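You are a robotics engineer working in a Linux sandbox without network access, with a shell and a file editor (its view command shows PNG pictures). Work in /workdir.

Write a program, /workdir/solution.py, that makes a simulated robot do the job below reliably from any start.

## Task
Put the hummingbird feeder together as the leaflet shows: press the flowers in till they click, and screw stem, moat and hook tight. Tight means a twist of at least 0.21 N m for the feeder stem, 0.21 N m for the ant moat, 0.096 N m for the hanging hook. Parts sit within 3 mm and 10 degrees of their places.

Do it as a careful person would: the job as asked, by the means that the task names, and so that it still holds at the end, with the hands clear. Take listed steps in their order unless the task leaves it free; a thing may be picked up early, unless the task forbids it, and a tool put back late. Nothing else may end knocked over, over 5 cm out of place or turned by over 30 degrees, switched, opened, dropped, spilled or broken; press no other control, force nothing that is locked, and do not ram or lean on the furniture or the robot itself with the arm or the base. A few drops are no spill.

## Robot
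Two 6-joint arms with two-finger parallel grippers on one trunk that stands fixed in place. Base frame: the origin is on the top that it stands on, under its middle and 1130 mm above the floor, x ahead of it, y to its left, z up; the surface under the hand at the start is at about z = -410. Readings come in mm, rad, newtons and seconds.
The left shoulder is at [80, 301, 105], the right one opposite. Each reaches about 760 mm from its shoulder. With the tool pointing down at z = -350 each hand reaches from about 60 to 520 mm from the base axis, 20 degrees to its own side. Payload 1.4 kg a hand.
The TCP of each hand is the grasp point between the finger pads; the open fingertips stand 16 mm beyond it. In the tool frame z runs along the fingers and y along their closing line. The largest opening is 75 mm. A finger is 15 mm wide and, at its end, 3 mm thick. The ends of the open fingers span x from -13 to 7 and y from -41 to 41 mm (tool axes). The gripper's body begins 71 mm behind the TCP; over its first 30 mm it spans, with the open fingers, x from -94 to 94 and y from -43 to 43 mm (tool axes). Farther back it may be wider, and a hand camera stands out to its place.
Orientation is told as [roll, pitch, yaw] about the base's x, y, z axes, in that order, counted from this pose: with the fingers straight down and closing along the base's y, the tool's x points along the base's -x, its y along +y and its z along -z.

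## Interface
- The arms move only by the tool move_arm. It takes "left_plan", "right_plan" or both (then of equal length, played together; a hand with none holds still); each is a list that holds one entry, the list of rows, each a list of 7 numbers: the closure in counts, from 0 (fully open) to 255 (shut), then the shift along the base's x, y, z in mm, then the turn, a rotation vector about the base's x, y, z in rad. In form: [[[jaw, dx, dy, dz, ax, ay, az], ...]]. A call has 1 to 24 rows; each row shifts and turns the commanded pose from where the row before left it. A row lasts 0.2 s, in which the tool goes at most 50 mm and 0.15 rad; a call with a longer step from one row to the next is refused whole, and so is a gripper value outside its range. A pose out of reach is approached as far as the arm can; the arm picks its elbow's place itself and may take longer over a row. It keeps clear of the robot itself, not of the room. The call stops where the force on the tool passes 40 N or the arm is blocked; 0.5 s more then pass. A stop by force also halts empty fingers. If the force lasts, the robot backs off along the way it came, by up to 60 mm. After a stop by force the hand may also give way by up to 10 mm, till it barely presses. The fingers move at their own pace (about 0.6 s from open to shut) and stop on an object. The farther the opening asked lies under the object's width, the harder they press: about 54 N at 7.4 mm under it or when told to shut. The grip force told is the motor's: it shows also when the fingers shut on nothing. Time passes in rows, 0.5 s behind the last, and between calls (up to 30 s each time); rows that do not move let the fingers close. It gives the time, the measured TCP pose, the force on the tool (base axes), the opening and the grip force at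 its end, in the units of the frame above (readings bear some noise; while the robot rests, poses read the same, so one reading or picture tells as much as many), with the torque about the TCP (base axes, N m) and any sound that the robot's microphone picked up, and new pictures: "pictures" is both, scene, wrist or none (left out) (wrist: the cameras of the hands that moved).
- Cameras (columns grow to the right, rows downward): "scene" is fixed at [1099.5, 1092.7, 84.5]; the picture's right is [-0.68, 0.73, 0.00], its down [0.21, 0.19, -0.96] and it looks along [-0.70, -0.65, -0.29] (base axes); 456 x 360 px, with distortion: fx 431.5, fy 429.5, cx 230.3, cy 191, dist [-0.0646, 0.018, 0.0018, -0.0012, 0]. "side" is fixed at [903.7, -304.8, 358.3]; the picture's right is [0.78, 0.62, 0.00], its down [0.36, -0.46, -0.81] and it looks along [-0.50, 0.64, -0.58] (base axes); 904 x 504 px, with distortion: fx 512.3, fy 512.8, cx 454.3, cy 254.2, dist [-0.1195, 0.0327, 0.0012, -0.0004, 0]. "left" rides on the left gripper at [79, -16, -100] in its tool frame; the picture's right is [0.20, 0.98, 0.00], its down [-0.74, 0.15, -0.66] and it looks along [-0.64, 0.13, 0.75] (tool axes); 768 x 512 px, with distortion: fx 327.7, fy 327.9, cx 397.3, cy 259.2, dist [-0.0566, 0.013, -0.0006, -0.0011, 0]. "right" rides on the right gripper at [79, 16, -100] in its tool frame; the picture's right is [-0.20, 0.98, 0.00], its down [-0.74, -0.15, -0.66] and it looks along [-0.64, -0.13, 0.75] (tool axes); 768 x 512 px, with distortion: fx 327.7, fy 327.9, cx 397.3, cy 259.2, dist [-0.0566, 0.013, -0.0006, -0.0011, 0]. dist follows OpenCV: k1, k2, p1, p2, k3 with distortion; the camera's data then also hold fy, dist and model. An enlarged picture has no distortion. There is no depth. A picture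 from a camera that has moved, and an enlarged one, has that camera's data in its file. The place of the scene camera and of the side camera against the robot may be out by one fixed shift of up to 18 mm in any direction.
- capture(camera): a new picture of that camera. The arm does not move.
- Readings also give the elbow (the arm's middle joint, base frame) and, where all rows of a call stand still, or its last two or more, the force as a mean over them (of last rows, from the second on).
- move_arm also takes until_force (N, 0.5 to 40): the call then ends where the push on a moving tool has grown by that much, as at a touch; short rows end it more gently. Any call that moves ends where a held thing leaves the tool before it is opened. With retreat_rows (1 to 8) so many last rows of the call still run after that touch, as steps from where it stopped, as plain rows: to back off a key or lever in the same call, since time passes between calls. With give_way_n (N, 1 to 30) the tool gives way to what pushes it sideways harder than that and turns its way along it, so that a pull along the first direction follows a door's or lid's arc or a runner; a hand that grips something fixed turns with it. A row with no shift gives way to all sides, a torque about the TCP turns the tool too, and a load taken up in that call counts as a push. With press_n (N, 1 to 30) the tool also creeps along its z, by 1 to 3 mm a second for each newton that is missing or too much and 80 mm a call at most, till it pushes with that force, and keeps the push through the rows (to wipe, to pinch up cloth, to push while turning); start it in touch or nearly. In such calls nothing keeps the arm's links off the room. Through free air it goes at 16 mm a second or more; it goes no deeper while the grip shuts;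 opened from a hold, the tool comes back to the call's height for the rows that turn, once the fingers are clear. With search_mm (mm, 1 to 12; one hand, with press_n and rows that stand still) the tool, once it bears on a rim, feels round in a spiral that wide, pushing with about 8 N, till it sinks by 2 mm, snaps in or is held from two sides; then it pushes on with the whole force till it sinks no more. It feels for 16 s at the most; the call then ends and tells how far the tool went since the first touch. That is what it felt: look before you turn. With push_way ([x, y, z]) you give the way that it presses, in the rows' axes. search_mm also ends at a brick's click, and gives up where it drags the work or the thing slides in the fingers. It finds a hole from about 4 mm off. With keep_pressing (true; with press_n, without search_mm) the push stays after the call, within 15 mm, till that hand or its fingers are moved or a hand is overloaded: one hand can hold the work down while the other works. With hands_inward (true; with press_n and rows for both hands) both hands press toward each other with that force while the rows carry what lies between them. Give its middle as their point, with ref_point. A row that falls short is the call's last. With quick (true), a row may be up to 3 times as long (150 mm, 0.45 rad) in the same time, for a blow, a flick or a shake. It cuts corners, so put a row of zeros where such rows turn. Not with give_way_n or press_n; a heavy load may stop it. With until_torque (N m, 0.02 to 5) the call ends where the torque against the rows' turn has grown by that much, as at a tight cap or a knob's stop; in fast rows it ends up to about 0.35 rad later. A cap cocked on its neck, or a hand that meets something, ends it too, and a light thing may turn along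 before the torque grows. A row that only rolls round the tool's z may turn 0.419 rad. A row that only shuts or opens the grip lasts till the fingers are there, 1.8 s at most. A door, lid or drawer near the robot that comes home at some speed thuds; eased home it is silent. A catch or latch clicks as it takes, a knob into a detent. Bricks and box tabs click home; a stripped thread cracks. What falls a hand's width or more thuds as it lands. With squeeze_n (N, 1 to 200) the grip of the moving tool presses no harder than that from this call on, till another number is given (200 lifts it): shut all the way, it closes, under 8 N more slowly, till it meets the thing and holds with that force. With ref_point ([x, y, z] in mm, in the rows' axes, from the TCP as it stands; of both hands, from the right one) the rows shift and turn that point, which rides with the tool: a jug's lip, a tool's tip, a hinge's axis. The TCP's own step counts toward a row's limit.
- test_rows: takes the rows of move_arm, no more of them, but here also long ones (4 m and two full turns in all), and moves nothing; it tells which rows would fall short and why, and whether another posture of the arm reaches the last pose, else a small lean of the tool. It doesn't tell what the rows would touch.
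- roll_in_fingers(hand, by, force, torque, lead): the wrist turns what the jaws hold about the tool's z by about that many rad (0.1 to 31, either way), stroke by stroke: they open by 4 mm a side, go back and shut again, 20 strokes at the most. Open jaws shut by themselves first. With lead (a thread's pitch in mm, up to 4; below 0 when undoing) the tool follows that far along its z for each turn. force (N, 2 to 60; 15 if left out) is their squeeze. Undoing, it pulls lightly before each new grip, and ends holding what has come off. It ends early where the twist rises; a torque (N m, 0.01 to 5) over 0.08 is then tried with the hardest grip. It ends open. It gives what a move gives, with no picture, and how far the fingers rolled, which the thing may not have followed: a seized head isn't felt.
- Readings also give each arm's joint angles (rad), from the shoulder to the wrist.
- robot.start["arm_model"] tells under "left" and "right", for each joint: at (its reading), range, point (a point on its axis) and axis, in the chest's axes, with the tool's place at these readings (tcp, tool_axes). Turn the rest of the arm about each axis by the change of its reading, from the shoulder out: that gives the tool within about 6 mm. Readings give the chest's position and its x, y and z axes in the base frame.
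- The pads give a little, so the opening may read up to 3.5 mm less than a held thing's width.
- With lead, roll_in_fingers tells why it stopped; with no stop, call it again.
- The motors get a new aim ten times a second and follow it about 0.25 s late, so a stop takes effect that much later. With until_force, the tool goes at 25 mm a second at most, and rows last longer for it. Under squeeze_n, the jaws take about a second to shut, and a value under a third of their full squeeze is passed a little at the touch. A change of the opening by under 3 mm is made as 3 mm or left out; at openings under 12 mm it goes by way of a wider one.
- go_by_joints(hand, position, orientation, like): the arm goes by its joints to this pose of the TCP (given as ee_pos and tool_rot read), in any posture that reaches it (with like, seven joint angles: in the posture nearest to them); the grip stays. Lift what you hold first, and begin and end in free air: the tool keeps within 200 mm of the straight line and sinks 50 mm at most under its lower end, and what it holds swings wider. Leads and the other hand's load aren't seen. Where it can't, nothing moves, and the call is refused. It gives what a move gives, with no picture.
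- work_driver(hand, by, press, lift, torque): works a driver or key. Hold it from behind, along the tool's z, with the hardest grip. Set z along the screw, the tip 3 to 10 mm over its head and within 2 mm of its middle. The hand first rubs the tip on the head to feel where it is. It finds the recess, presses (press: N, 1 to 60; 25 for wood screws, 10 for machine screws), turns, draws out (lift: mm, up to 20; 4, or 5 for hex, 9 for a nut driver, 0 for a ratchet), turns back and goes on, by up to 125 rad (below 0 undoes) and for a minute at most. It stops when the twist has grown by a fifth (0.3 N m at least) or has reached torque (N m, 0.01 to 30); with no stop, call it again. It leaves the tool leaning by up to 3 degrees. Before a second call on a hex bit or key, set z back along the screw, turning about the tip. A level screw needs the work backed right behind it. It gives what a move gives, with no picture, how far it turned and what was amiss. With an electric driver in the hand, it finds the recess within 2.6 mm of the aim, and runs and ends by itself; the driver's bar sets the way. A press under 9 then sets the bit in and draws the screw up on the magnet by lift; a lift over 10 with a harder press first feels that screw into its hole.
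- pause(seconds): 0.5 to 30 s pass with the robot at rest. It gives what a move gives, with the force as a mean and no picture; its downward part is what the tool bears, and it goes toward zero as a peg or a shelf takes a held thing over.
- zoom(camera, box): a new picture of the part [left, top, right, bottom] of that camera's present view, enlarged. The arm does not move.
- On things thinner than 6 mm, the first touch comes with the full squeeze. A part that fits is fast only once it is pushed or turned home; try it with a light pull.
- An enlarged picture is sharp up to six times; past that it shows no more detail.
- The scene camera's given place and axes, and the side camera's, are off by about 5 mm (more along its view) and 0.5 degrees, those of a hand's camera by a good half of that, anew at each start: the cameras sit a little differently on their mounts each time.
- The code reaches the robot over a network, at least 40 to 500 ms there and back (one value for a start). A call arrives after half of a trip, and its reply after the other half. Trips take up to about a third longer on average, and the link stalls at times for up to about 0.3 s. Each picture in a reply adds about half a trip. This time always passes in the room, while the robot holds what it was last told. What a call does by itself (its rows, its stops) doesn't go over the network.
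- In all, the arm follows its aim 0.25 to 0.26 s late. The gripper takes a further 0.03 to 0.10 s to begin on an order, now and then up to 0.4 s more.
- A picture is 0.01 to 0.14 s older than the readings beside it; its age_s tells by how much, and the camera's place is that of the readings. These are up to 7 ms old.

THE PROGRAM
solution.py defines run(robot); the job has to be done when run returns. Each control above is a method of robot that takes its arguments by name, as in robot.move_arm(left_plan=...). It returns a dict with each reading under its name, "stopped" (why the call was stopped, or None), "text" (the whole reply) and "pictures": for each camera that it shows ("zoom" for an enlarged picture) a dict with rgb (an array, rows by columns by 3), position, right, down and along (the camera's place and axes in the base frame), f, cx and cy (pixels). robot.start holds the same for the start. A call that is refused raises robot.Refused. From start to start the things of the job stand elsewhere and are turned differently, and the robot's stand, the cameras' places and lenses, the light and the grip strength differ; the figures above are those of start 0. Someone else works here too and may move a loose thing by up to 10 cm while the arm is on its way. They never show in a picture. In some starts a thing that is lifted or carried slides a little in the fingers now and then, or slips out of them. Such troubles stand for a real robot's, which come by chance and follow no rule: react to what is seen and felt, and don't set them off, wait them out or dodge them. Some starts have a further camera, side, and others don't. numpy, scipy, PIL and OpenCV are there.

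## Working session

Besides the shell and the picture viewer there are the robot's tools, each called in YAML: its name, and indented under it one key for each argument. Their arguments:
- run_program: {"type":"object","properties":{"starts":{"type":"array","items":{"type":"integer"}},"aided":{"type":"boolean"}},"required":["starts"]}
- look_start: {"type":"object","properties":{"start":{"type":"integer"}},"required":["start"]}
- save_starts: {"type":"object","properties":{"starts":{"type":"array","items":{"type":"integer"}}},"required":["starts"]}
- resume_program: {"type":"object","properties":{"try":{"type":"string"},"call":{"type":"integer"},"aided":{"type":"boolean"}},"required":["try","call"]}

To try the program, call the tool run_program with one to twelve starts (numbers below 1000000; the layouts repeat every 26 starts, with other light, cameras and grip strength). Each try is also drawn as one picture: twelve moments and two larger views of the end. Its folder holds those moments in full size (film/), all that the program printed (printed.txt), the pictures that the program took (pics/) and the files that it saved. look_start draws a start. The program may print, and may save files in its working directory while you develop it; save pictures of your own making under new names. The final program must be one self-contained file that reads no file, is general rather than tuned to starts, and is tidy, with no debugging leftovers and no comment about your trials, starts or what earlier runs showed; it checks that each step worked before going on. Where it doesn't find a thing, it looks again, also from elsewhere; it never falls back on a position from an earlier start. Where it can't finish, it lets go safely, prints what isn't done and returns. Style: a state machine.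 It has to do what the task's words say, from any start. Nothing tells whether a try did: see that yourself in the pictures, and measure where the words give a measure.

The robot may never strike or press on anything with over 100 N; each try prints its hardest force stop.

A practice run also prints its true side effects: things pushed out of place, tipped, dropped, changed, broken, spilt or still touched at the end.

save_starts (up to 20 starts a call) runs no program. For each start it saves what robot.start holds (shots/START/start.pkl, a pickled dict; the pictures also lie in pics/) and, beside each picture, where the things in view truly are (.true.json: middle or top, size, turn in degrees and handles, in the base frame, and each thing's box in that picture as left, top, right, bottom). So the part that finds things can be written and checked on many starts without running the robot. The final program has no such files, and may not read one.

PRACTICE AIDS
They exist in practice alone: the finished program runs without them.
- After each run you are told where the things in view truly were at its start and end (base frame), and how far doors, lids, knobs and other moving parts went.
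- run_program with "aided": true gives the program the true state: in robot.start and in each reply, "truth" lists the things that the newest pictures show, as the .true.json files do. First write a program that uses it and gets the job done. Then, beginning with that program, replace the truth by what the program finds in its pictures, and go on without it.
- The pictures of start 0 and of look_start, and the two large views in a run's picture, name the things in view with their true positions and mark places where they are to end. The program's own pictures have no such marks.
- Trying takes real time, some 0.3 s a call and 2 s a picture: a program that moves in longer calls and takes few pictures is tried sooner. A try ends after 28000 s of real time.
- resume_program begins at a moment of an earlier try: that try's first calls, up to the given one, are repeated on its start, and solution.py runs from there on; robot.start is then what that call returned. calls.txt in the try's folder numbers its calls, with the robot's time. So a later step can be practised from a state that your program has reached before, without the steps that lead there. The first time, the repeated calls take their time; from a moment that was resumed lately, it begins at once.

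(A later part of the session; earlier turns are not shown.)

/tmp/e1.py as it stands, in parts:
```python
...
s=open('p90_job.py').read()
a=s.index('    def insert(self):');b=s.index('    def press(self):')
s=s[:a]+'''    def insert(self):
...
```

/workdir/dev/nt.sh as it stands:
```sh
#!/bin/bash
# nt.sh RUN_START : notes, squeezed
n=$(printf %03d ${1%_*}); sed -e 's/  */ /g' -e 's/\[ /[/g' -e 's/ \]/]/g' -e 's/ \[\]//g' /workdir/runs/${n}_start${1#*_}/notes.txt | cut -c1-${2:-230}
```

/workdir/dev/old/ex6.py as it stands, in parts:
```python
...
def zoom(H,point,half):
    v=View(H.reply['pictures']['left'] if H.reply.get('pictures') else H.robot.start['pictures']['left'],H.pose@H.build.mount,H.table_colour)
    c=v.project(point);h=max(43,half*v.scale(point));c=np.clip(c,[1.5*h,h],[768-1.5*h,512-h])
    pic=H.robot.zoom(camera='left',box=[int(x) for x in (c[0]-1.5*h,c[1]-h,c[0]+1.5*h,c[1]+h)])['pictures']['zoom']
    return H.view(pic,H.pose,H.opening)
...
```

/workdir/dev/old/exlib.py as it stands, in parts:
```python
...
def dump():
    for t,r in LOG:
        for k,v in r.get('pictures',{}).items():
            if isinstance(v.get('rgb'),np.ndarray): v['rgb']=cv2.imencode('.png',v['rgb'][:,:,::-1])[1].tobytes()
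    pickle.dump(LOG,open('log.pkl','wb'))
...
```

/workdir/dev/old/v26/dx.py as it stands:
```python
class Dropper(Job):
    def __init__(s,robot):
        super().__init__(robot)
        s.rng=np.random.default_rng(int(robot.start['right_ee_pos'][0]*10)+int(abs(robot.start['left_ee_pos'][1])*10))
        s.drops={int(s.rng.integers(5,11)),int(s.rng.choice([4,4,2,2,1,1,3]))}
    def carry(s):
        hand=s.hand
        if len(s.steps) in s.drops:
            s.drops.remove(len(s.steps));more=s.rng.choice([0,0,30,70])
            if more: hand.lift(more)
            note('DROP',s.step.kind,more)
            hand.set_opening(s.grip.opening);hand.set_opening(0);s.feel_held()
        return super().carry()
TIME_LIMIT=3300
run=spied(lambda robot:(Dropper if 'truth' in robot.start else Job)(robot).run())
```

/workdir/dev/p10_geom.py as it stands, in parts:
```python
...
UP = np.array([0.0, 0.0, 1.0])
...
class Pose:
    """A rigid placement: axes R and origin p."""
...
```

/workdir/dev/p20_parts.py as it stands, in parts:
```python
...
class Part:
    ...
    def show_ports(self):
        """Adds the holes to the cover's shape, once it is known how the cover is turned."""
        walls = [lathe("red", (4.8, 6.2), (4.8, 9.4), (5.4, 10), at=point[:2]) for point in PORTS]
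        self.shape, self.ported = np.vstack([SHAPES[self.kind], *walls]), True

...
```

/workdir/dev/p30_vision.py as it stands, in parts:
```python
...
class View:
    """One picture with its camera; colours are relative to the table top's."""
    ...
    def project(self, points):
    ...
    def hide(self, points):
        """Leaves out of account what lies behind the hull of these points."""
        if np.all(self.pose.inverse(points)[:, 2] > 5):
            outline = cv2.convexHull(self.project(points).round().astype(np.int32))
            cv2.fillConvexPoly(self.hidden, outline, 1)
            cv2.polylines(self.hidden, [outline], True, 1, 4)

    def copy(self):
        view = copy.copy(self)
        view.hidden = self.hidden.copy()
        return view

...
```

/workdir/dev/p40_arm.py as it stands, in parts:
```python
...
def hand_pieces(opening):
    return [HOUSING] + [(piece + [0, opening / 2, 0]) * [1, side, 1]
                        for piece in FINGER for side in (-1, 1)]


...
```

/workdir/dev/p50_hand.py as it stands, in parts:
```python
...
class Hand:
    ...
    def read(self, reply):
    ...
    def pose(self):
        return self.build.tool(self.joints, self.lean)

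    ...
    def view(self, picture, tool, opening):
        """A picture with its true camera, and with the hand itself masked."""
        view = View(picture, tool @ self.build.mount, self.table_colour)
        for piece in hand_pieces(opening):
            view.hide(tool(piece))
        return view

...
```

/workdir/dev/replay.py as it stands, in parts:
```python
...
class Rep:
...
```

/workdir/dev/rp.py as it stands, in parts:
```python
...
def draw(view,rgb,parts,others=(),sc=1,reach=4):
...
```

```bash
cd /workdir/dev; cat dx.py; cat dv.py; cat > ex1.py <<'EOF'

def run(robot):
    print(robot.start.get('left_ee_pos'), robot.start.get('left_grip_width'))
    def st(r): return [(t['centre'],t['tilt']) for t in r.get('truth',[]) if t['name'].endswith('stem')]
    robot.capture(camera='left'); robot.zoom(camera='left',box=[300,140,520,290])
    try:
        robot.zoom(camera='side',box=[300,150,700,450])
    except robot.Refused as e: print(e)
    for c,sq in ((160,8),(175,8),(255,8),(255,20),(255,200)):
        r=robot.move_arm(left_plan=[[[c,0,0,0,0,0,0]]],squeeze_n=sq)
        print(c,sq,r['t'],r['left_grip_width'],r['left_grasp_force'],st(r),[l for l in r['text'].split('\n') if 'heard' in l])
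        robot.zoom(camera='left',box=[300,140,520,290])
EOF
cp ../solution.py /workdir/dev/sol028.py; cp ex1.py ../solution.py
```

```text
class Tester(Job):
    def __init__(s,robot):
        super().__init__(robot)
        s.rng=np.random.default_rng(int(robot.start['right_ee_pos'][0]*10)+int(abs(robot.start['left_ee_pos'][1])*10))
        s.shove=int(s.rng.choice([13,13,13,10,4,2,1,0,0,0]))
        s.drops={int(s.rng.choice([13,13,12,12,11,3,3,2,1,8]))}
    def choose(s):
        if s.steps and len(s.steps)==s.shove:
            s.shove=None;b=s.bench;way=np.array([(250 if len(s.steps)==13 else 268)-b.feeder[0].pose.p[0],0,0]);b.way_out=lambda:way
            note('SHOVE',len(s.steps))
            try: s.make_room()
            finally: del b.way_out
        return super().choose()
    def carry(s):
        hand=s.hand
        if len(s.steps) in s.drops:
            s.drops.remove(len(s.steps));more=s.rng.choice([0,0,30,60])
            if more: hand.lift(more)
            note('DROP',s.step.kind,more)
            hand.set_opening(s.grip.opening);hand.set_opening(0);s.feel_held()
        return super().carry()
TIME_LIMIT=3300
run=spied(lambda robot:(Tester if 'truth' in robot.start else Job)(robot).run())
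TIME_LIMIT=3300
run=spied(run)
```

resume_program:
  try: "028_start220"
  call: 444
  aided: true

```text
start 220: the program ran to its end; ended at 901 s after 13 calls; force stops 0; side effects: feeder stem is still touched; picture: runs/029_start220/film.png
truly, at the start (base frame, mm): nectar dish middle [315.0, 332.0, -379.0], turned 92.0 degrees; perch ring middle [289.0, 139.0, -404.0], turned 95.0 degrees; insect guard middle [479.0, 132.0, -402.0], turned 74.0 degrees; feeder cover middle [305.0, 503.0, -398.0], turned 83.0 degrees; sun shade middle [372.0, 689.0, -393.0], turned 107.0 degrees; flower port middle [456.0, 454.0, -394.0], turned 59.0 degrees; flower port middle [474.0, 485.0, -394.0], turned 59.0 degrees; flower port middle [493.0, 516.0, -394.0], turned 59.0 degrees; flower port middle [422.0, 475.0, -394.0], turned 59.0 degrees; flower port middle [440.0, 506.0, -394.0], turned 59.0 degrees; flower port middle [459.0, 537.0, -394.0], turned 59.0 degrees; feeder stem middle [535.0, 285.0, -361.0], turned 91.0 degrees; ant moat middle [499.0, -13.0, -390.0], turned 59.0 degrees; hanging hook middle [424.0, 309.0, -381.0], turned 70.0 degrees
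truly, at the end (base frame, mm): nectar dish middle [317.0, 333.0, -379.0], turned 92.0 degrees; perch ring middle [317.0, 332.0, -386.0], turned -167.0 degrees; insect guard middle [317.0, 333.0, -392.0], turned -3.0 degrees; feeder cover middle [316.0, 333.0, -370.0], turned 50.0 degrees; sun shade middle [372.0, 689.0, -393.0], turned 107.0 degrees; flower port middle [302.0, 370.0, -370.0], turned 31.0 degrees; flower port middle [291.0, 302.0, -370.0], turned 32.0 degrees; flower port middle [330.0, 295.0, -370.0], turned 24.0 degrees; flower port middle [355.0, 326.0, -370.0], turned 22.0 degrees; flower port middle [342.0, 363.0, -370.0], turned 28.0 degrees; flower port middle [277.0, 339.0, -370.0], turned 61.0 degrees; feeder stem middle [536.0, 284.0, -361.0], turned 97.0 degrees; ant moat middle [499.0, -13.0, -390.0], turned 59.0 degrees; hanging hook middle [424.0, 309.0, -381.0], turned 70.0 degrees; flower holder middle [455.0, 493.0, -403.0], turned 58.0 degrees
[529.8, 285.4, -326.0] 40.2
160 8 892.5 27.1 0.1 [([535.0, 285.0, -361.0], 0)] []
175 8 894.8 23.2 0.0 [([535.0, 285.0, -361.0], 0)] []
255 8 896.7 21.0 9.5 [([536.0, 284.0, -361.0], 1)] []
255 20 898.9 20.7 18.1 [([536.0, 284.0, -361.0], 1)] []
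255 200 900.6 20.2 48.4 [([536.0, 284.0, -361.0], 1)] []
```

```bash
cd /workdir/dev; cp sol028.py ../solution.py; ls ../runs/029_start220/pics | tail -20; python3 - <<'EOF'
import cv2,glob,numpy as np
F=sorted(glob.glob('/workdir/runs/029_start220/pics/*zoom.png'))
print(F)
ims=[cv2.resize(cv2.imread(f),(600,409)) for f in F]
while len(ims)%3: ims.append(0*ims[0])
cv2.imwrite('/tmp/a.png',np.vstack([np.hstack(ims[i:i+3]) for i in range(0,len(ims),3)]))
EOF
```

```text
494_left.json
494_left.png
495_zoom.json
495_zoom.png
496_zoom.json
496_zoom.png
498_zoom.json
498_zoom.png
500_zoom.json
500_zoom.png
502_zoom.json
502_zoom.png
505_zoom.json
505_zoom.png
507_zoom.json
507_zoom.png
['/workdir/runs/029_start220/pics/495_zoom.png', '/workdir/runs/029_start220/pics/496_zoom.png', '/workdir/runs/029_start220/pics/498_zoom.png', '/workdir/runs/029_start220/pics/500_zoom.png', '/workdir/runs/029_start220/pics/502_zoom.png', '/workdir/runs/029_start220/pics/505_zoom.png', '/workdir/runs/029_start220/pics/507_zoom.png']
```

View /tmp/a.png

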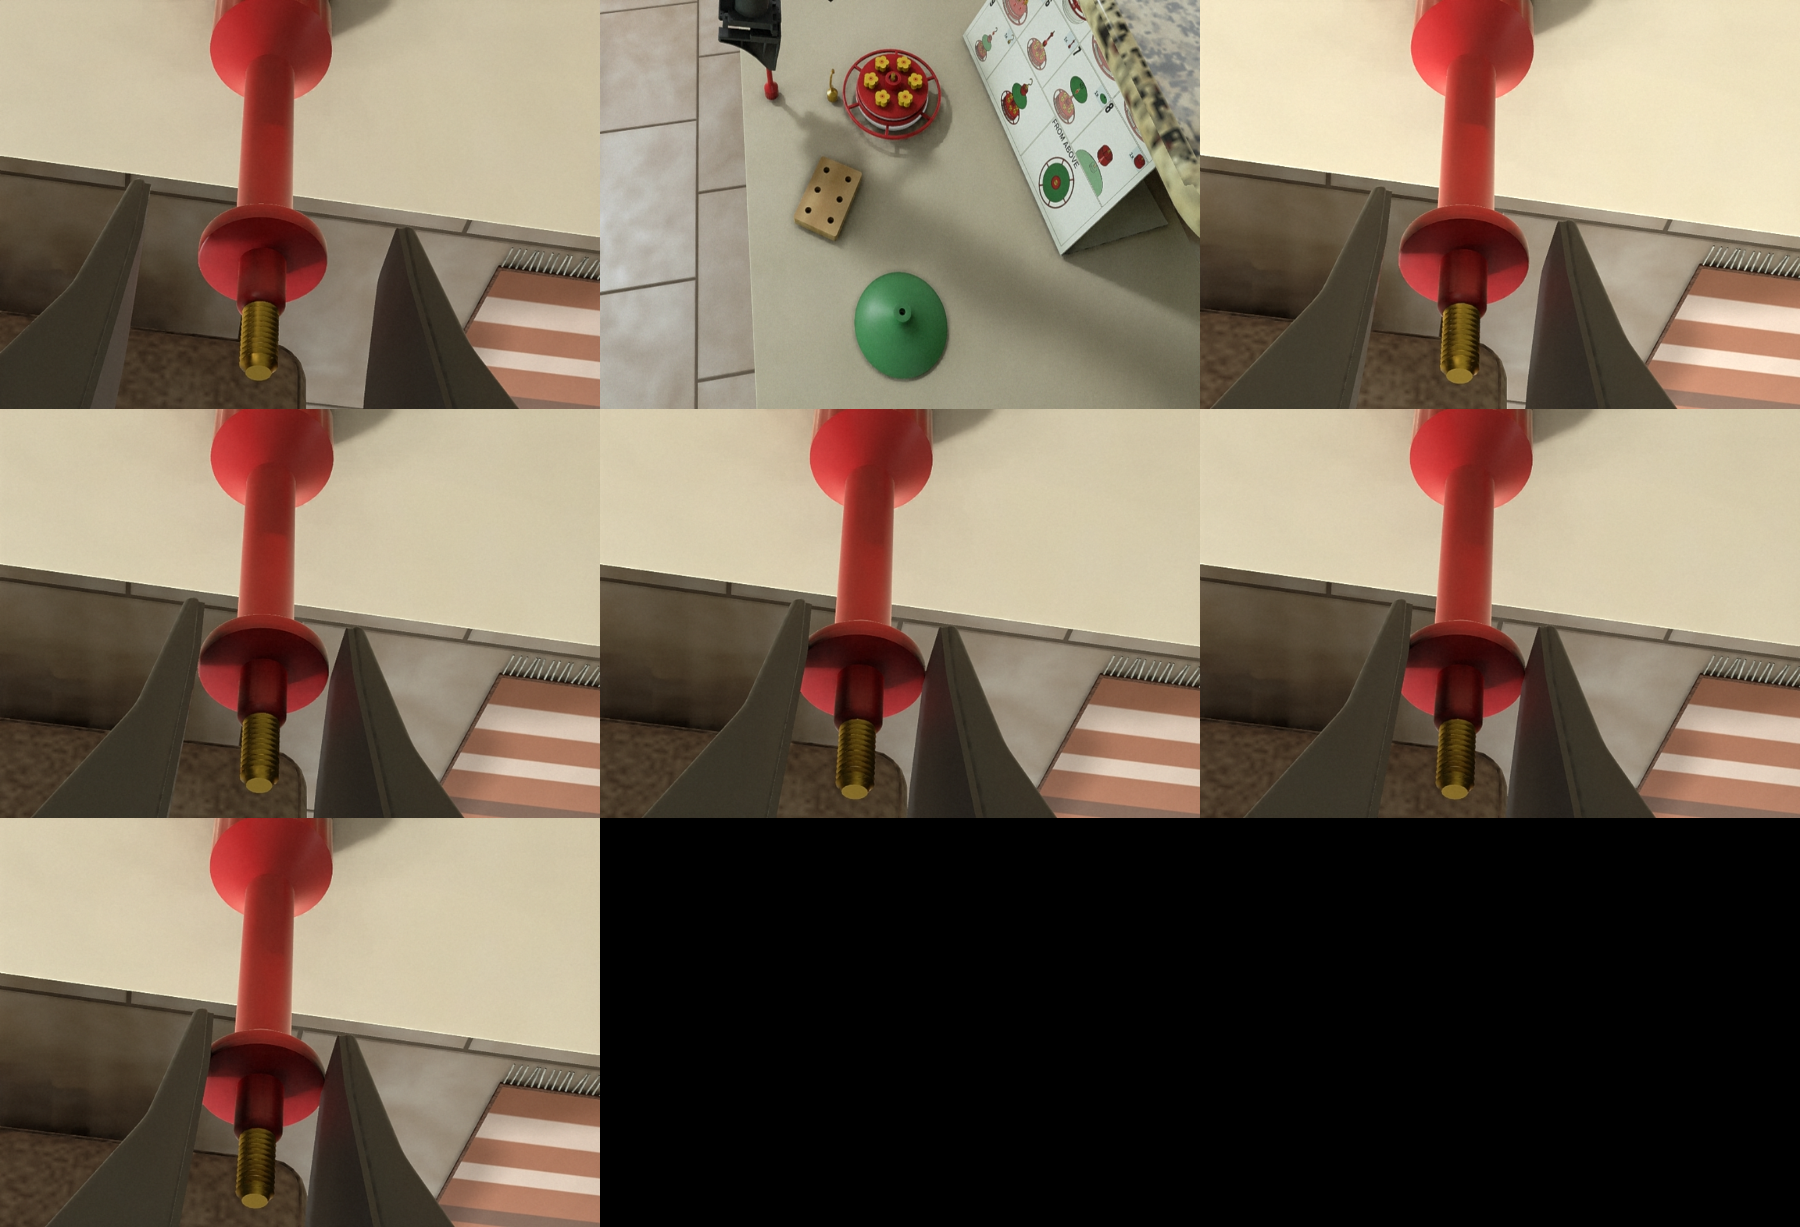

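```bash
cd /workdir/dev; cat > ex1.py <<'EOF'

def run(robot):
    def st(r): return [(t['centre'],t['tilt']) for t in r.get('truth',[]) if t['name'].endswith('stem')]
    for c,sq in ((255,8),(255,200),(119,200),(255,200),(119,200),(255,200)):
        r=robot.move_arm(left_plan=[[[c,0,0,0,0,0,0]]],squeeze_n=sq)
        print(c,sq,r['t'],r['left_grip_width'],r['left_grasp_force'],st(r),[l for l in r['text'].split('\n') if 'heard' in l])
EOF
cp ex1.py ../solution.py
```

```text
(no output)
```

resume_program:
  try: "028_start220"
  call: 444
  aided: true

```text
start 220: the program ran to its end; ended at 899 s after 6 calls; force stops 0; side effects: feeder stem is still touched; picture: runs/030_start220/film.png
truly, at the start (base frame, mm): nectar dish middle [315.0, 332.0, -379.0], turned 92.0 degrees; perch ring middle [289.0, 139.0, -404.0], turned 95.0 degrees; insect guard middle [479.0, 132.0, -402.0], turned 74.0 degrees; feeder cover middle [305.0, 503.0, -398.0], turned 83.0 degrees; sun shade middle [372.0, 689.0, -393.0], turned 107.0 degrees; flower port middle [456.0, 454.0, -394.0], turned 59.0 degrees; flower port middle [474.0, 485.0, -394.0], turned 59.0 degrees; flower port middle [493.0, 516.0, -394.0], turned 59.0 degrees; flower port middle [422.0, 475.0, -394.0], turned 59.0 degrees; flower port middle [440.0, 506.0, -394.0], turned 59.0 degrees; flower port middle [459.0, 537.0, -394.0], turned 59.0 degrees; feeder stem middle [535.0, 285.0, -361.0], turned 91.0 degrees; ant moat middle [499.0, -13.0, -390.0], turned 59.0 degrees; hanging hook middle [424.0, 309.0, -381.0], turned 70.0 degrees
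truly, at the end (base frame, mm): nectar dish middle [317.0, 333.0, -379.0], turned 92.0 degrees; perch ring middle [317.0, 332.0, -386.0], turned -167.0 degrees; insect guard middle [317.0, 333.0, -392.0], turned -3.0 degrees; feeder cover middle [316.0, 333.0, -370.0], turned 50.0 degrees; sun shade middle [372.0, 689.0, -393.0], turned 107.0 degrees; flower port middle [302.0, 370.0, -370.0], turned 31.0 degrees; flower port middle [291.0, 302.0, -370.0], turned 32.0 degrees; flower port middle [330.0, 295.0, -370.0], turned 24.0 degrees; flower port middle [355.0, 326.0, -370.0], turned 22.0 degrees; flower port middle [342.0, 363.0, -370.0], turned 28.0 degrees; flower port middle [277.0, 339.0, -370.0], turned 61.0 degrees; feeder stem middle [534.0, 284.0, -361.0], turned 97.0 degrees; ant moat middle [499.0, -13.0, -390.0], turned 59.0 degrees; hanging hook middle [424.0, 309.0, -381.0], turned 70.0 degrees; flower holder middle [455.0, 493.0, -403.0], turned 58.0 degrees
255 8 892.0 20.8 10.1 [([535.0, 284.0, -361.0], 1)] []
255 200 893.6 20.6 47.9 [([535.0, 284.0, -361.0], 1)] []
119 200 894.9 39.4 0.0 [([534.0, 284.0, -361.0], 0)] []
255 200 896.2 20.6 50.1 [([534.0, 284.0, -361.0], 0)] []
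119 200 897.5 40.5 0.0 [([534.0, 284.0, -361.0], 0)] []
255 200 898.9 20.6 49.9 [([534.0, 284.0, -361.0], 0)] []
```

```bash
cd /workdir/dev; cp sol028.py ../solution.py; ./nt.sh 28_222 200 | awk -F'[][]' '$2>=845 && $2<=900'
```

```text
[845] lower (0, 0) 172.75 [2.92 1.51 177.35] T(309 368 z169 y-139 t21) 
[847] down [2.5 -0.93 0.35] [-2. -3. 4. -0. -6. -7.] [-1. 1. -1. -1. -1. -1.]
[848] held 3 0.54 [-0.09 -0.45 -0.] [-0.03 -0.01] T(303 367 z178 y-139 t20) [306.46 362.42 186.57]
[848] held 12 0.54 [-0.01 -0.11 -0.19] [0.79 0.37] T(303 367 z178 y-139 t20) [306.53 362.76 186.38]
[848] feeder 0 False 11 0.96 192 [-0.88 0.13 0.] -0.00 T(303 365 z0 y68 t0)
[849] feeder 0 True 11 0.73 96 [0.58 0.22 0.] -0.00 T(303 365 z0 y68 t0)
[850] down [-2.55 -0.28 0.22] [0. -3. 2. -1. -4. -5.] [-1. 1. -1. -1. -1. -1.]
[851] down [0. -0.79 -2.52] [1. -4. 4. 0. -4. -4.] [-1. 1. -1. -1. -1. -1.]
[852] down [0.48 -1.89 -0.01] [1. 2. 2. -3. -6. -3.] [-1. 1. -1. -1. -1. -1.]
[853] down [1.02 -1.64 1.29] [3. 1. 2. -2. -8. -4.] [-1. 1. -1. -1. -1. -1.]
[854] lower (-1.2, 0) 175.50 [-1.82 2.02 177.79] T(304 369 z170 y-139 t21) 
[855] lower (-1.2, 0) 172.75 [-1.06 1.83 177.63] T(304 369 z170 y-139 t22) 
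[857] down [2.22 1.93 -1.15] [3. -3. 2. -1. -12. -2.] [-1. 1. -1. -1. -1. -1.]
[858] held 3 0.52 [-0.13 0.8 0.] [0.34 0.44] T(302 365 z180 y-138 t20) [306.63 360.86 187.99]
[858] held 12 0.51 [-0.02 1.68 -0.32] [0.79 2.43] T(302 365 z180 y-138 t20) [306.74 361.74 187.67]
[858] feeder 0 False 11 0.91 192 [-0.14 -0.55 0.] -0.00 T(303 365 z0 y68 t0)
[859] feeder 0 True 11 0.73 99 [0.37 0.05 -0.] -0.00 T(303 365 z0 y68 t0)
[860] down [-4.61 1.75 1.5] [2. 1. -0. -5. -8. -1.] [-1. 1. -1. -1. -1. -1.]
[861] down [-1.03 -1.17 -0.52] [-1. -3. 2. 4. -7. -3.] [-1. 1. -1. -1. -1. -1.]
[862] down [1.44 -2.14 0.85] [1. -3. 2. 6. -8. -3.] [-1. 1. -1. -1. -1. -1.]
[863] down [1.61 -1.85 0.22] [3. -5. 2. 4. -11. -2.] [-1. 1. -1. -1. -1. -1.]
[864] lower (0, 0) 175.50 [-0.95 1.96 177.5] T(304 369 z170 y-138 t21) 
[865] lower (0, 0) 172.75 [-0.37 2.01 177.48] T(304 369 z170 y-138 t21) 
[867] down [0.99 3.23 -1.23] [4. -6. 3. 2. -12. 0.] [-1. 1. -1. -1. -1. -1.]
[868] held 3 0.59 [-0.71 0.46 -0.] [0.59 0.95] T(304 362 z179 y-138 t19) [307.5 358.36 187.93]
[868] held 12 0.62 [-1. 0.86 -0.22] [0.91 3.78] T(304 362 z179 y-138 t19) [307.22 358.76 187.71]
[868] feeder 0 False 11 0.97 186 [-0.18 0.44 0.] -0.00 T(304 365 z0 y68 t0)
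[869] feeder 0 True 11 0.67 84 [0.49 0.21 0.] -0.00 T(304 365 z0 y68 t0)
[870] down [-3.55 0.78 1.57] [1. 4. 3. -12. 1. -4.] [-1. 1. -1. -1. -1. -1.]
[871] down [-1.45 -0.91 1.23] [0. -1. 5. -4. 2. -5.] [-1. 1. -1. -1. -1. -1.]
[872] down [-0.5 0.13 0.59] [2. -5. 7. -0. 2. -3.] [-1. 1. -1. -1. -1. -1.]
[873] lower (1.2, 0) 175.50 [3.04 1.84 177.55] T(309 368 z169 y-137 t20) 
[874] lower (1.2, 0) 172.75 [3.33 2. 177.39] T(309 368 z169 y-138 t20) 
[876] down [1.71 -0.09 -0.96] [1. -6. 6. 5. 2. -2.] [-1. 1. -1. -1. -1. -1.]
[877] held 3 0.54 [0.39 -0.32 -0.] [-0.07 0.11] T(304 366 z179 y-137 t20) [308.35 362.5 187.94]
[877] held 12 0.52 [0.24 -0.23 -0.2] [-1.18 2.47] T(304 366 z179 y-137 t20) [308.2 362.59 187.75]
[877] feeder 0 False 11 0.92 204 [0.05 -0.26 -0.] -0.00 T(304 365 z0 y68 t0)
[878] feeder 0 True 11 0.73 108 [0.36 0.11 -0.] 0.00 T(304 365 z0 y68 t0)
[879] down [-2.97 -0.38 -0.03] [1. -4. 4. 1. 1. -3.] [-1. 1. -1. -1. -1. -1.]
[880] down [-4.16 -1.79 -6.87] [2. -5. 5. 7. 1. -3.] [-1. 1. -1. -1. -1. -1.]
[881] down [-5.08 -2.13 3.15] [-7. 12. 4. -7. -12. 2.] [-1. 1. -1. -1. -1. -1.]
[882] down [11.43 3.75 1.48] [-6. -8. 12. 12. -12. 4.] [-1. 1. -1. -1. -1. -1.]
[882] SETBACK the hand does not come to its place
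[882] == RECOVER hook
[884] == SET_DOWN hook
[887] down [-2.39 2.41 1.93] [-5. -5. 2. -12. 9. -5.] [-1. 1. -1. -1. -1. -1.]
[888] set -1 [404.03 13.1 8.16] 0.57 tilt 28.37 T(402 24 z1 y140 t13)
[891] left T(407 28 z0 y140 t0)
[891] == CHOOSE hook
[891] == APPROACH hook
[894] down [-2.01 -0.67 -0.84] [-5. -12. 12. -12. 7. -10.] [-1. 1. -1. -1. -1. -1.]
[896] look 80 [-1.61 6.91 0.07] 148.89 yaw -1.91 tilt 10.00 T(407 28 z0 y140 t0)
[897] down [0.05 0.78 0.88] [-3. -12. 12. -12. 7. -8.] [-1. 1. -1. -0.8 -1. -1.]
[899] look 25 [0.79 -0.3 -0.02] 139.46 yaw 8.21 tilt 10.00 T(407 28 z0 y140 t0)
[899] == GRASP hook
[900] down [-0.55 1.02 0.12] [-4. -12. 9. -6. 8. -7.] [-1. 1. -1. 1. -1. -1.]
```

```bash
cd /workdir/dev; ./nt.sh 28_222 170 | awk -F'[][]' '$2>=795 && $2<=845'
```

```text
[795] tighten -0.06 -7.18 T(302 366 z139 y-127 t0) T(302 366 z0 y70 t0) 28.96 27.80
[796] tighten 0.04 18.05 T(302 366 z139 y-127 t0) T(302 366 z0 y70 t0) 29.62 28.80
[797] tighten 0.10 30.04 T(302 366 z139 y-128 t0) T(302 366 z0 y70 t0) 30.10 29.40
[798] tighten 0.16 29.83 T(302 366 z139 y-129 t0) T(302 366 z0 y70 t0) 30.19 30.70
[799] tighten 0.20 34.41 T(302 366 z139 y-130 t0) T(302 366 z0 y70 t0) 30.07 31.40
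[800] tighten 0.24 34.89 T(302 366 z139 y-132 t0) T(302 366 z0 y70 t0) 29.92 31.50
[801] tighten 0.23 41.32 T(302 366 z139 y-133 t0) T(302 366 z0 y69 t0) 29.68 31.80
[802] tighten 0.21 40.16 T(302 366 z139 y-134 t0) T(302 366 z0 y69 t0) 30.10 29.60
[803] tighten 0.23 41.72 T(302 366 z139 y-136 t0) T(302 366 z0 y69 t0) 30.13 30.90
[804] tighten 0.21 44.80 T(302 366 z139 y-137 t0) T(302 366 z0 y69 t0) 29.59 32.80
[805] tighten 0.30 44.66 T(303 366 z139 y-138 t0) T(303 366 z0 y69 t0) 29.20 32.30
[806] tighten 0.29 41.32 T(303 366 z139 y-140 t0) T(303 366 z0 y68 t0) 28.63 32.90
[807] tighten 0.28 45.78 T(303 366 z139 y-141 t0) T(303 366 z0 y68 t0) 28.69 30.80
[808] tighten 0.29 41.47 T(303 366 z139 y-143 t0) T(303 366 z0 y68 t0) 28.99 30.00
[812] tight after 3.03 idle 0.04
[813] == CHECK moat
[814] feeder 0 False 11 0.94 216 [-1.58 0.09 0.01] 0.21 T(303 365 z0 y68 t0)
[814] check 0.98 [-0.39 0.16 0.02] [1.3 -0.43] 0.90 T(303 365 z139 y-143 t0) T(303 365 z0 y68 t0)
[814] == CHOOSE None
[814] == APPROACH hook
[817] down [-0.35 1.54 0.79] [0. 0. 0. 0. 0. 0.] [-1. 1. -1. -1. -1. -1.]
[819] look 80 [3.95 -0.68 -0.02] 130.99 yaw -66.06 tilt 10.00 T(533 392 z0 y124 t0)
[820] down [0.65 -1.34 0.37] [-1. 1. -4. 5. -2. -3.] [-1. 1. -1. 1. -1. -1.]
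[822] look 25 [0.05 -0.22 -0.29] 126.66 yaw -59.62 tilt 10.00 T(533 392 z0 y124 t0)
[822] == GRASP hook
[823] down [-0.04 -0.5 0.76] [1. 0. -4. 5. -0. -2.] [-1. 1. -1. 1. -1. -1.]
[824] at grasp [-0.58 0.19 -0.57] T(533 392 z0 y124 t0)
[825] closed 3.00 T(532 392 z0 y131 t2)
[827] held 3 0.62 [0.79 -1.53 -0.01] [-0.51 0.28] T(533 392 z40 y131 t2) [530.67 385.39 39.]
[827] held 12 0.76 [-0.08 -1.64 -0.98] [4.24 11.08] T(533 392 z40 y131 t2) [529.8 385.28 38.03]
[827] == CARRY hook
[830] down [2.27 1.49 0.85] [2. -2. -1. 3. 1. -3.] [-1. 1. -1. -1. -1. -1.]
[831] held 3 0.57 [-0.09 -0.08 -0.01] [-0.61 -0.57] T(300 361 z193 y-138 t11) [305.17 358.19 199.1]
[831] held 12 0.70 [0.12 -1.07 -0.4] [-9.05 1.76] T(300 361 z193 y-138 t11) [305.39 357.2 198.71]
[831] feeder 0 False 11 0.87 183 [0.31 1.95 0.] -0.00 T(303 365 z0 y68 t0)
[831] == INSERT hook
[832] down [0.34 -0.89 0.54] [1. -3. -2. 2. 1. -4.] [-1. 1. -1. -1. -1. -1.]
[833] lower (0, 5) 180.00 [-3.2 4.78 180.89] T(298 368 z175 y-138 t21) 
[834] lower (0, 5) 176.25 [-2.7 5.92 178.11] T(299 368 z172 y-138 t21) 
[835] lower (0, 5) 172.50 [-2.08 7.72 175.05] T(300 369 z170 y-138 t21) 
[837] down [0.53 -0.29 -0.02] [2. -5. -1. 2. -1. -5.] [-1. 1. -1. -1. -1. -1.]
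[838] held 3 0.47 [0.31 -0.19 -0.] [0. 0.03] T(303 366 z178 y-138 t21) [308.05 362.07 187.1]
[838] held 12 0.47 [0.67 0.93 -0.36] [-8.09 6.64] T(303 366 z178 y-138 t21) [308.4 363.18 186.74]
[838] feeder 0 False 11 0.92 195 [0.51 0.09 0.] -0.01 T(303 365 z0 y68 t0)
[839] feeder 0 True 11 0.71 102 [0.59 0.23 0.] -0.00 T(303 365 z0 y68 t0)
[840] down [-3.5 0.71 0.5] [1. -5. -2. 2. -3. -6.] [-1. 1. -1. -1. -1. -1.]
[841] down [-1.92 0.29 -1.42] [0. -7. 0. 6. -3. -5.] [-1. 1. -1. -1. -1. -1.]
[842] down [-0.88 -0.61 -0.64] [-1. -4. 3. -0. -4. -6.] [-1. 1. -1. -1. -1. -1.]
[843] down [-1.55 0.64 -0.51] [-0. -3. 3. 0. -5. -8.] [-1. 1. -1. -1. -1. -1.]
[844] lower (0, 0) 175.50 [2.35 0.85 177.7] T(308 367 z170 y-139 t21) 
[845] lower (0, 0) 172.75 [2.92 1.51 177.35] T(309 368 z169 y-139 t21) 
```

```bash
cd /workdir/dev; cat replay.py; cat t12.py; for r in ../runs/02[78]_start*; do awk -v r=$(basename $r) '/== GRASP hook/{f=1} /== RELEASE hook|== SET_DOWN|== RECOVER/{f=0} f&&/held/{n++; s=s" "$3":"$4; if($3==12) s=s"(" $0 ")"} END{print r, s}' $r/notes.txt; done | sed -e 's/  */ /g' -e 's/\[ /[/g' -e 's/ \]/]/g' | sed -E 's/\(\[[0-9]+\] held 12 [0-9.]+ \[[^]]*\] (\[[^]]*\]) T\([^)]* (t[0-9]+)\)[^)]*\)/\1\2/g' | cut -c1-260
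```

```text
"""python replay.py RUN : runs ../solution.py against the recorded replies"""
from tl import *
import sys
_G={};exec('import cv2,numpy as np\n'+open('/workdir/dev/d00_dev.py').read(),_G);fat=_G['fatten'];load_calls=_G['load_calls']
class End(BaseException): pass
class Rep:
    replay=1
    class Refused(Exception): pass
    def __init__(s,n,stop=None):
        st,s.calls=load_calls(rundir(n));s.start=fat(st);s.i=0;s.stop=stop
    def __getattr__(s,name):
        def call(**k):
            if s.i>=len(s.calls) or s.i==s.stop: raise End('end')
            n,kk,r=s.calls[s.i];s.i+=1
            if n!=name or kk.get('pictures')!=k.get('pictures'): raise End(f'diverged at {s.i}: {n} vs {name}')
            return fat(r)
        return call
if __name__=='__main__':
    G={};exec(open(sys.argv[2] if len(sys.argv)>2 else '/workdir/solution.py').read(),G);G['ECHO']=True
    try: G['run'](Rep(sys.argv[1]))
    except End as e: print(e)
# replay a run with the v27 code and pickle the state at each close look
import sys,glob,pickle,copy
from replay import *
G={};exec(''.join(open(f).read() for f in sorted(glob.glob('/workdir/dev/old/v27/p[0-9][0-9]_*.py'))+['/workdir/dev/d00_dev.py']),G)
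run=sys.argv[1];rep=Rep(run);spy=G['Spy'](rep);job=G['Job'](spy);OUT=[]
old=G['Bench'].see_feeder
def P(p): return (p.kind,p.pose.p.copy(),p.pose.R.copy(),p.ported)
def sf(s,view,held=(),close=False):
    if held and job.part.small:
        rec=dict(call=rep.i,close=close,feeder=[P(p) for p in s.feeder],part=P(job.part),tool=(job.hand.pose.p,job.hand.pose.R),cam=(view.pose.p,view.pose.R),opening=job.hand.opening,table=job.hand.table_colour,ports=list(job.ports),
          pic=list(rep.calls[rep.i-1][2]['pictures'].values())[0],truth=copy.deepcopy(list(G['TRUTH'].values())))
        r=old(s,view,held,close);rec['after']=[P(p) for p in s.feeder];OUT.append(rec);return r
    return old(s,view,held,close)
G['Bench'].see_feeder=sf
try: job.run()
except End as e: print(e)
pickle.dump(OUT,open('/workdir/dev/looks_%s.pkl'%run,'wb'));print(run,len(OUT),rep.i)
027_start173 3:0.82 3:0.73 3:0.62 12:0.65[9.67 -7.96]t1 3:0.61 12:0.63[2.44 -6.5]t1 3:0.65 12:0.63[3.99 -7.38]t1 3:0.67 12:0.64[2.38 -6.58]t1 3:0.68 12:0.72[2.4 -6.3]t1 3:0.66 12:0.65[-3. -0.81]t1 3:0.64 12:0.60[8.59 -8.84]t1 3:0.64 12:0.67[3.56 -7.16]t1
027_start180 3:0.83 3:0.77 3:0.73
027_start183 3:0.86 3:0.82 3:0.81
027_start186 3:0.81 3:0.78 3:0.88
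027_start189 3:0.93 3:0.76 3:0.83
027_start192 3:0.84 3:0.70 3:0.80
027_start195 3:0.81 3:0.86 3:0.82 3:0.82 3:0.81 3:0.80 3:0.80 3:0.82 3:0.80 3:0.79
027_start197 3:0.89 3:0.76 3:0.78
027_start199 3:0.81 3:0.76 3:0.76 3:0.76 3:0.78 3:0.77
027_start205 3:0.67 12:0.92[5.65 -1.41]t2 3:0.86 3:0.88
027_start207 3:0.86 3:0.72 3:0.73
027_start210 3:0.88 3:0.85 3:0.87
028_start208 3:0.89 3:0.76 3:0.84
028_start211 3:0.80 3:0.78 3:0.78
028_start212 3:0.79 3:0.74 3:0.74
028_start215 3:0.81 3:0.54 12:0.87[6.15 -0.09]t101 3:0.85 3:0.91 3:0.89 3:0.84
028_start216 3:0.79 3:0.74 3:0.79
028_start218 3:0.81 3:0.80 3:0.84
028_start220 
028_start222 3:0.62 12:0.76[4.24 11.08]t2 3:0.57 12:0.70[-9.05 1.76]t11 3:0.47 12:0.47[-8.09 6.64]t21 3:0.54 12:0.54[0.79 0.37]t20 3:0.52 12:0.51[0.79 2.43]t20 3:0.59 12:0.62[0.91 3.78]t19 3:0.54 12:0.52[-1.18 2.47]t20 3:0.84 3:0.51 12:0.56[-11.2 4.5]t1 3:0.82
028_start224 3:0.80 3:0.85 3:0.86
028_start226 3:0.86 3:0.82 3:0.78
028_start228 3:0.83 3:0.82 3:0.81
028_start233 3:0.84 3:0.74 3:0.84
```

```bash
cd /workdir/dev; cat > t21.py <<'EOF'
# replay a run with given code version; pickle the state at each see_held
import sys,glob,pickle,copy
from replay import *
G={};exec(''.join(open(f).read() for f in sorted(glob.glob('/workdir/dev/old/%s/p[0-9][0-9]_*.py'%sys.argv[2]))+['/workdir/dev/d00_dev.py']),G)
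run=sys.argv[1];rep=Rep(run);spy=G['Spy'](rep);OUT=[]
if sys.argv[2]=='v28':
    exec(open('/workdir/dev/dx.py').read().split('TIME_LIMIT')[0],G);job=G['Tester'](spy)
else: job=G['Job'](spy)
old=G['Job'].see_held
def P(p): return (p.kind,p.pose.p.copy(),p.pose.R.copy(),p.ported)
def sh(s,view):
    rec=dict(call=rep.i,things=[P(p) for p in s.bench.things],kind=s.part.kind,ported=s.part.ported,seat=(s.seat.p.copy(),s.seat.R.copy()),tool=(s.hand.pose.p,s.hand.pose.R),cam=(view.pose.p,view.pose.R),opening=s.hand.opening,table=s.hand.table_colour,
          pic=list(rep.calls[rep.i-1][2]['pictures'].values())[0],truth=copy.deepcopy(list(G['TRUTH'].values())),grip=tuple(s.grip))
    r=old(s,view);rec['after']=(s.seat.p.copy(),s.seat.R.copy());OUT.append(rec);return r
G['Job'].see_held=sh
try: job.run()
except End as e: print(e)
pickle.dump(OUT,open('/workdir/dev/held_%s.pkl'%run,'wb'));print(run,len(OUT),rep.i)
EOF
nproc; free -g | head -2; (for r in 28_222 28_215 28_212; do OMP_NUM_THREADS=1 python3 t21.py $r v28 & done; for r in 27_173 27_205; do OMP_NUM_THREADS=1 python3 t21.py $r v27 & done; wait) 2>&1 | tail
```

```text
2
               total        used        free      shared  buff/cache   available
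Mem:               3           0           3           0           0           3
The feeder is put together.
28_212 42 1033
The feeder is put together.
27_205 49 1116
The feeder is put together.
27_173 50 1140
The feeder is put together.
28_222 50 1148
The feeder is put together.
28_215 45 1145
```

```bash
cd /workdir/dev; cat > t22.py <<'EOF'
from rp import *
def mk(p):
    q=Part(p[0],Pose(p[1],p[2]))
    if p[3]: q.show_ports()
    return q
def load(rec):
    pic=fat({'pictures':{'a':rec['pic']}})['pictures']['a'];tool=Pose(*rec['tool'])
    view=View(pic,Pose(*rec['cam']),rec['table'])
    for piece in hand_pieces(rec['opening']): view.hide(tool(piece))
    part=mk((rec['kind'],(0,0,0),None,rec['ported']));part.pose=tool@Pose(*rec['seat'])
    return pic,view,tool,part,[mk(p) for p in rec['things']]
if __name__=='__main__':
    ims=[]
    for run,ix in (('28_222',(0,1,2,8)),('27_173',(0,2)),('28_215',(1,)),('27_205',(0,))):
        R=[r for r in pickle.load(open('held_%s.pkl'%run,'rb')) if r['kind']=='hook']
        for i in ix:
            pic,view,tool,part,things=load(R[i])
            c=view.project(part.pose(UP*20)).astype(int);box=[c[0]-45,c[1]-50,c[0]+45,c[1]+50]
            a=draw(view,pic['rgb'],[part],things,5)[box[1]*5:box[3]*5,box[0]*5:box[2]*5].copy()
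            cv2.putText(a,'%s %d'%(run,R[i]['call']),(5,20),0,0.7,(255,255,255),2);ims.append(a)
    cv2.imwrite('/tmp/a.png',np.vstack([np.hstack(ims[:4]),np.hstack(ims[4:])])[:,:,::-1])
EOF
python3 t22.py
```

```text
(no output)
```

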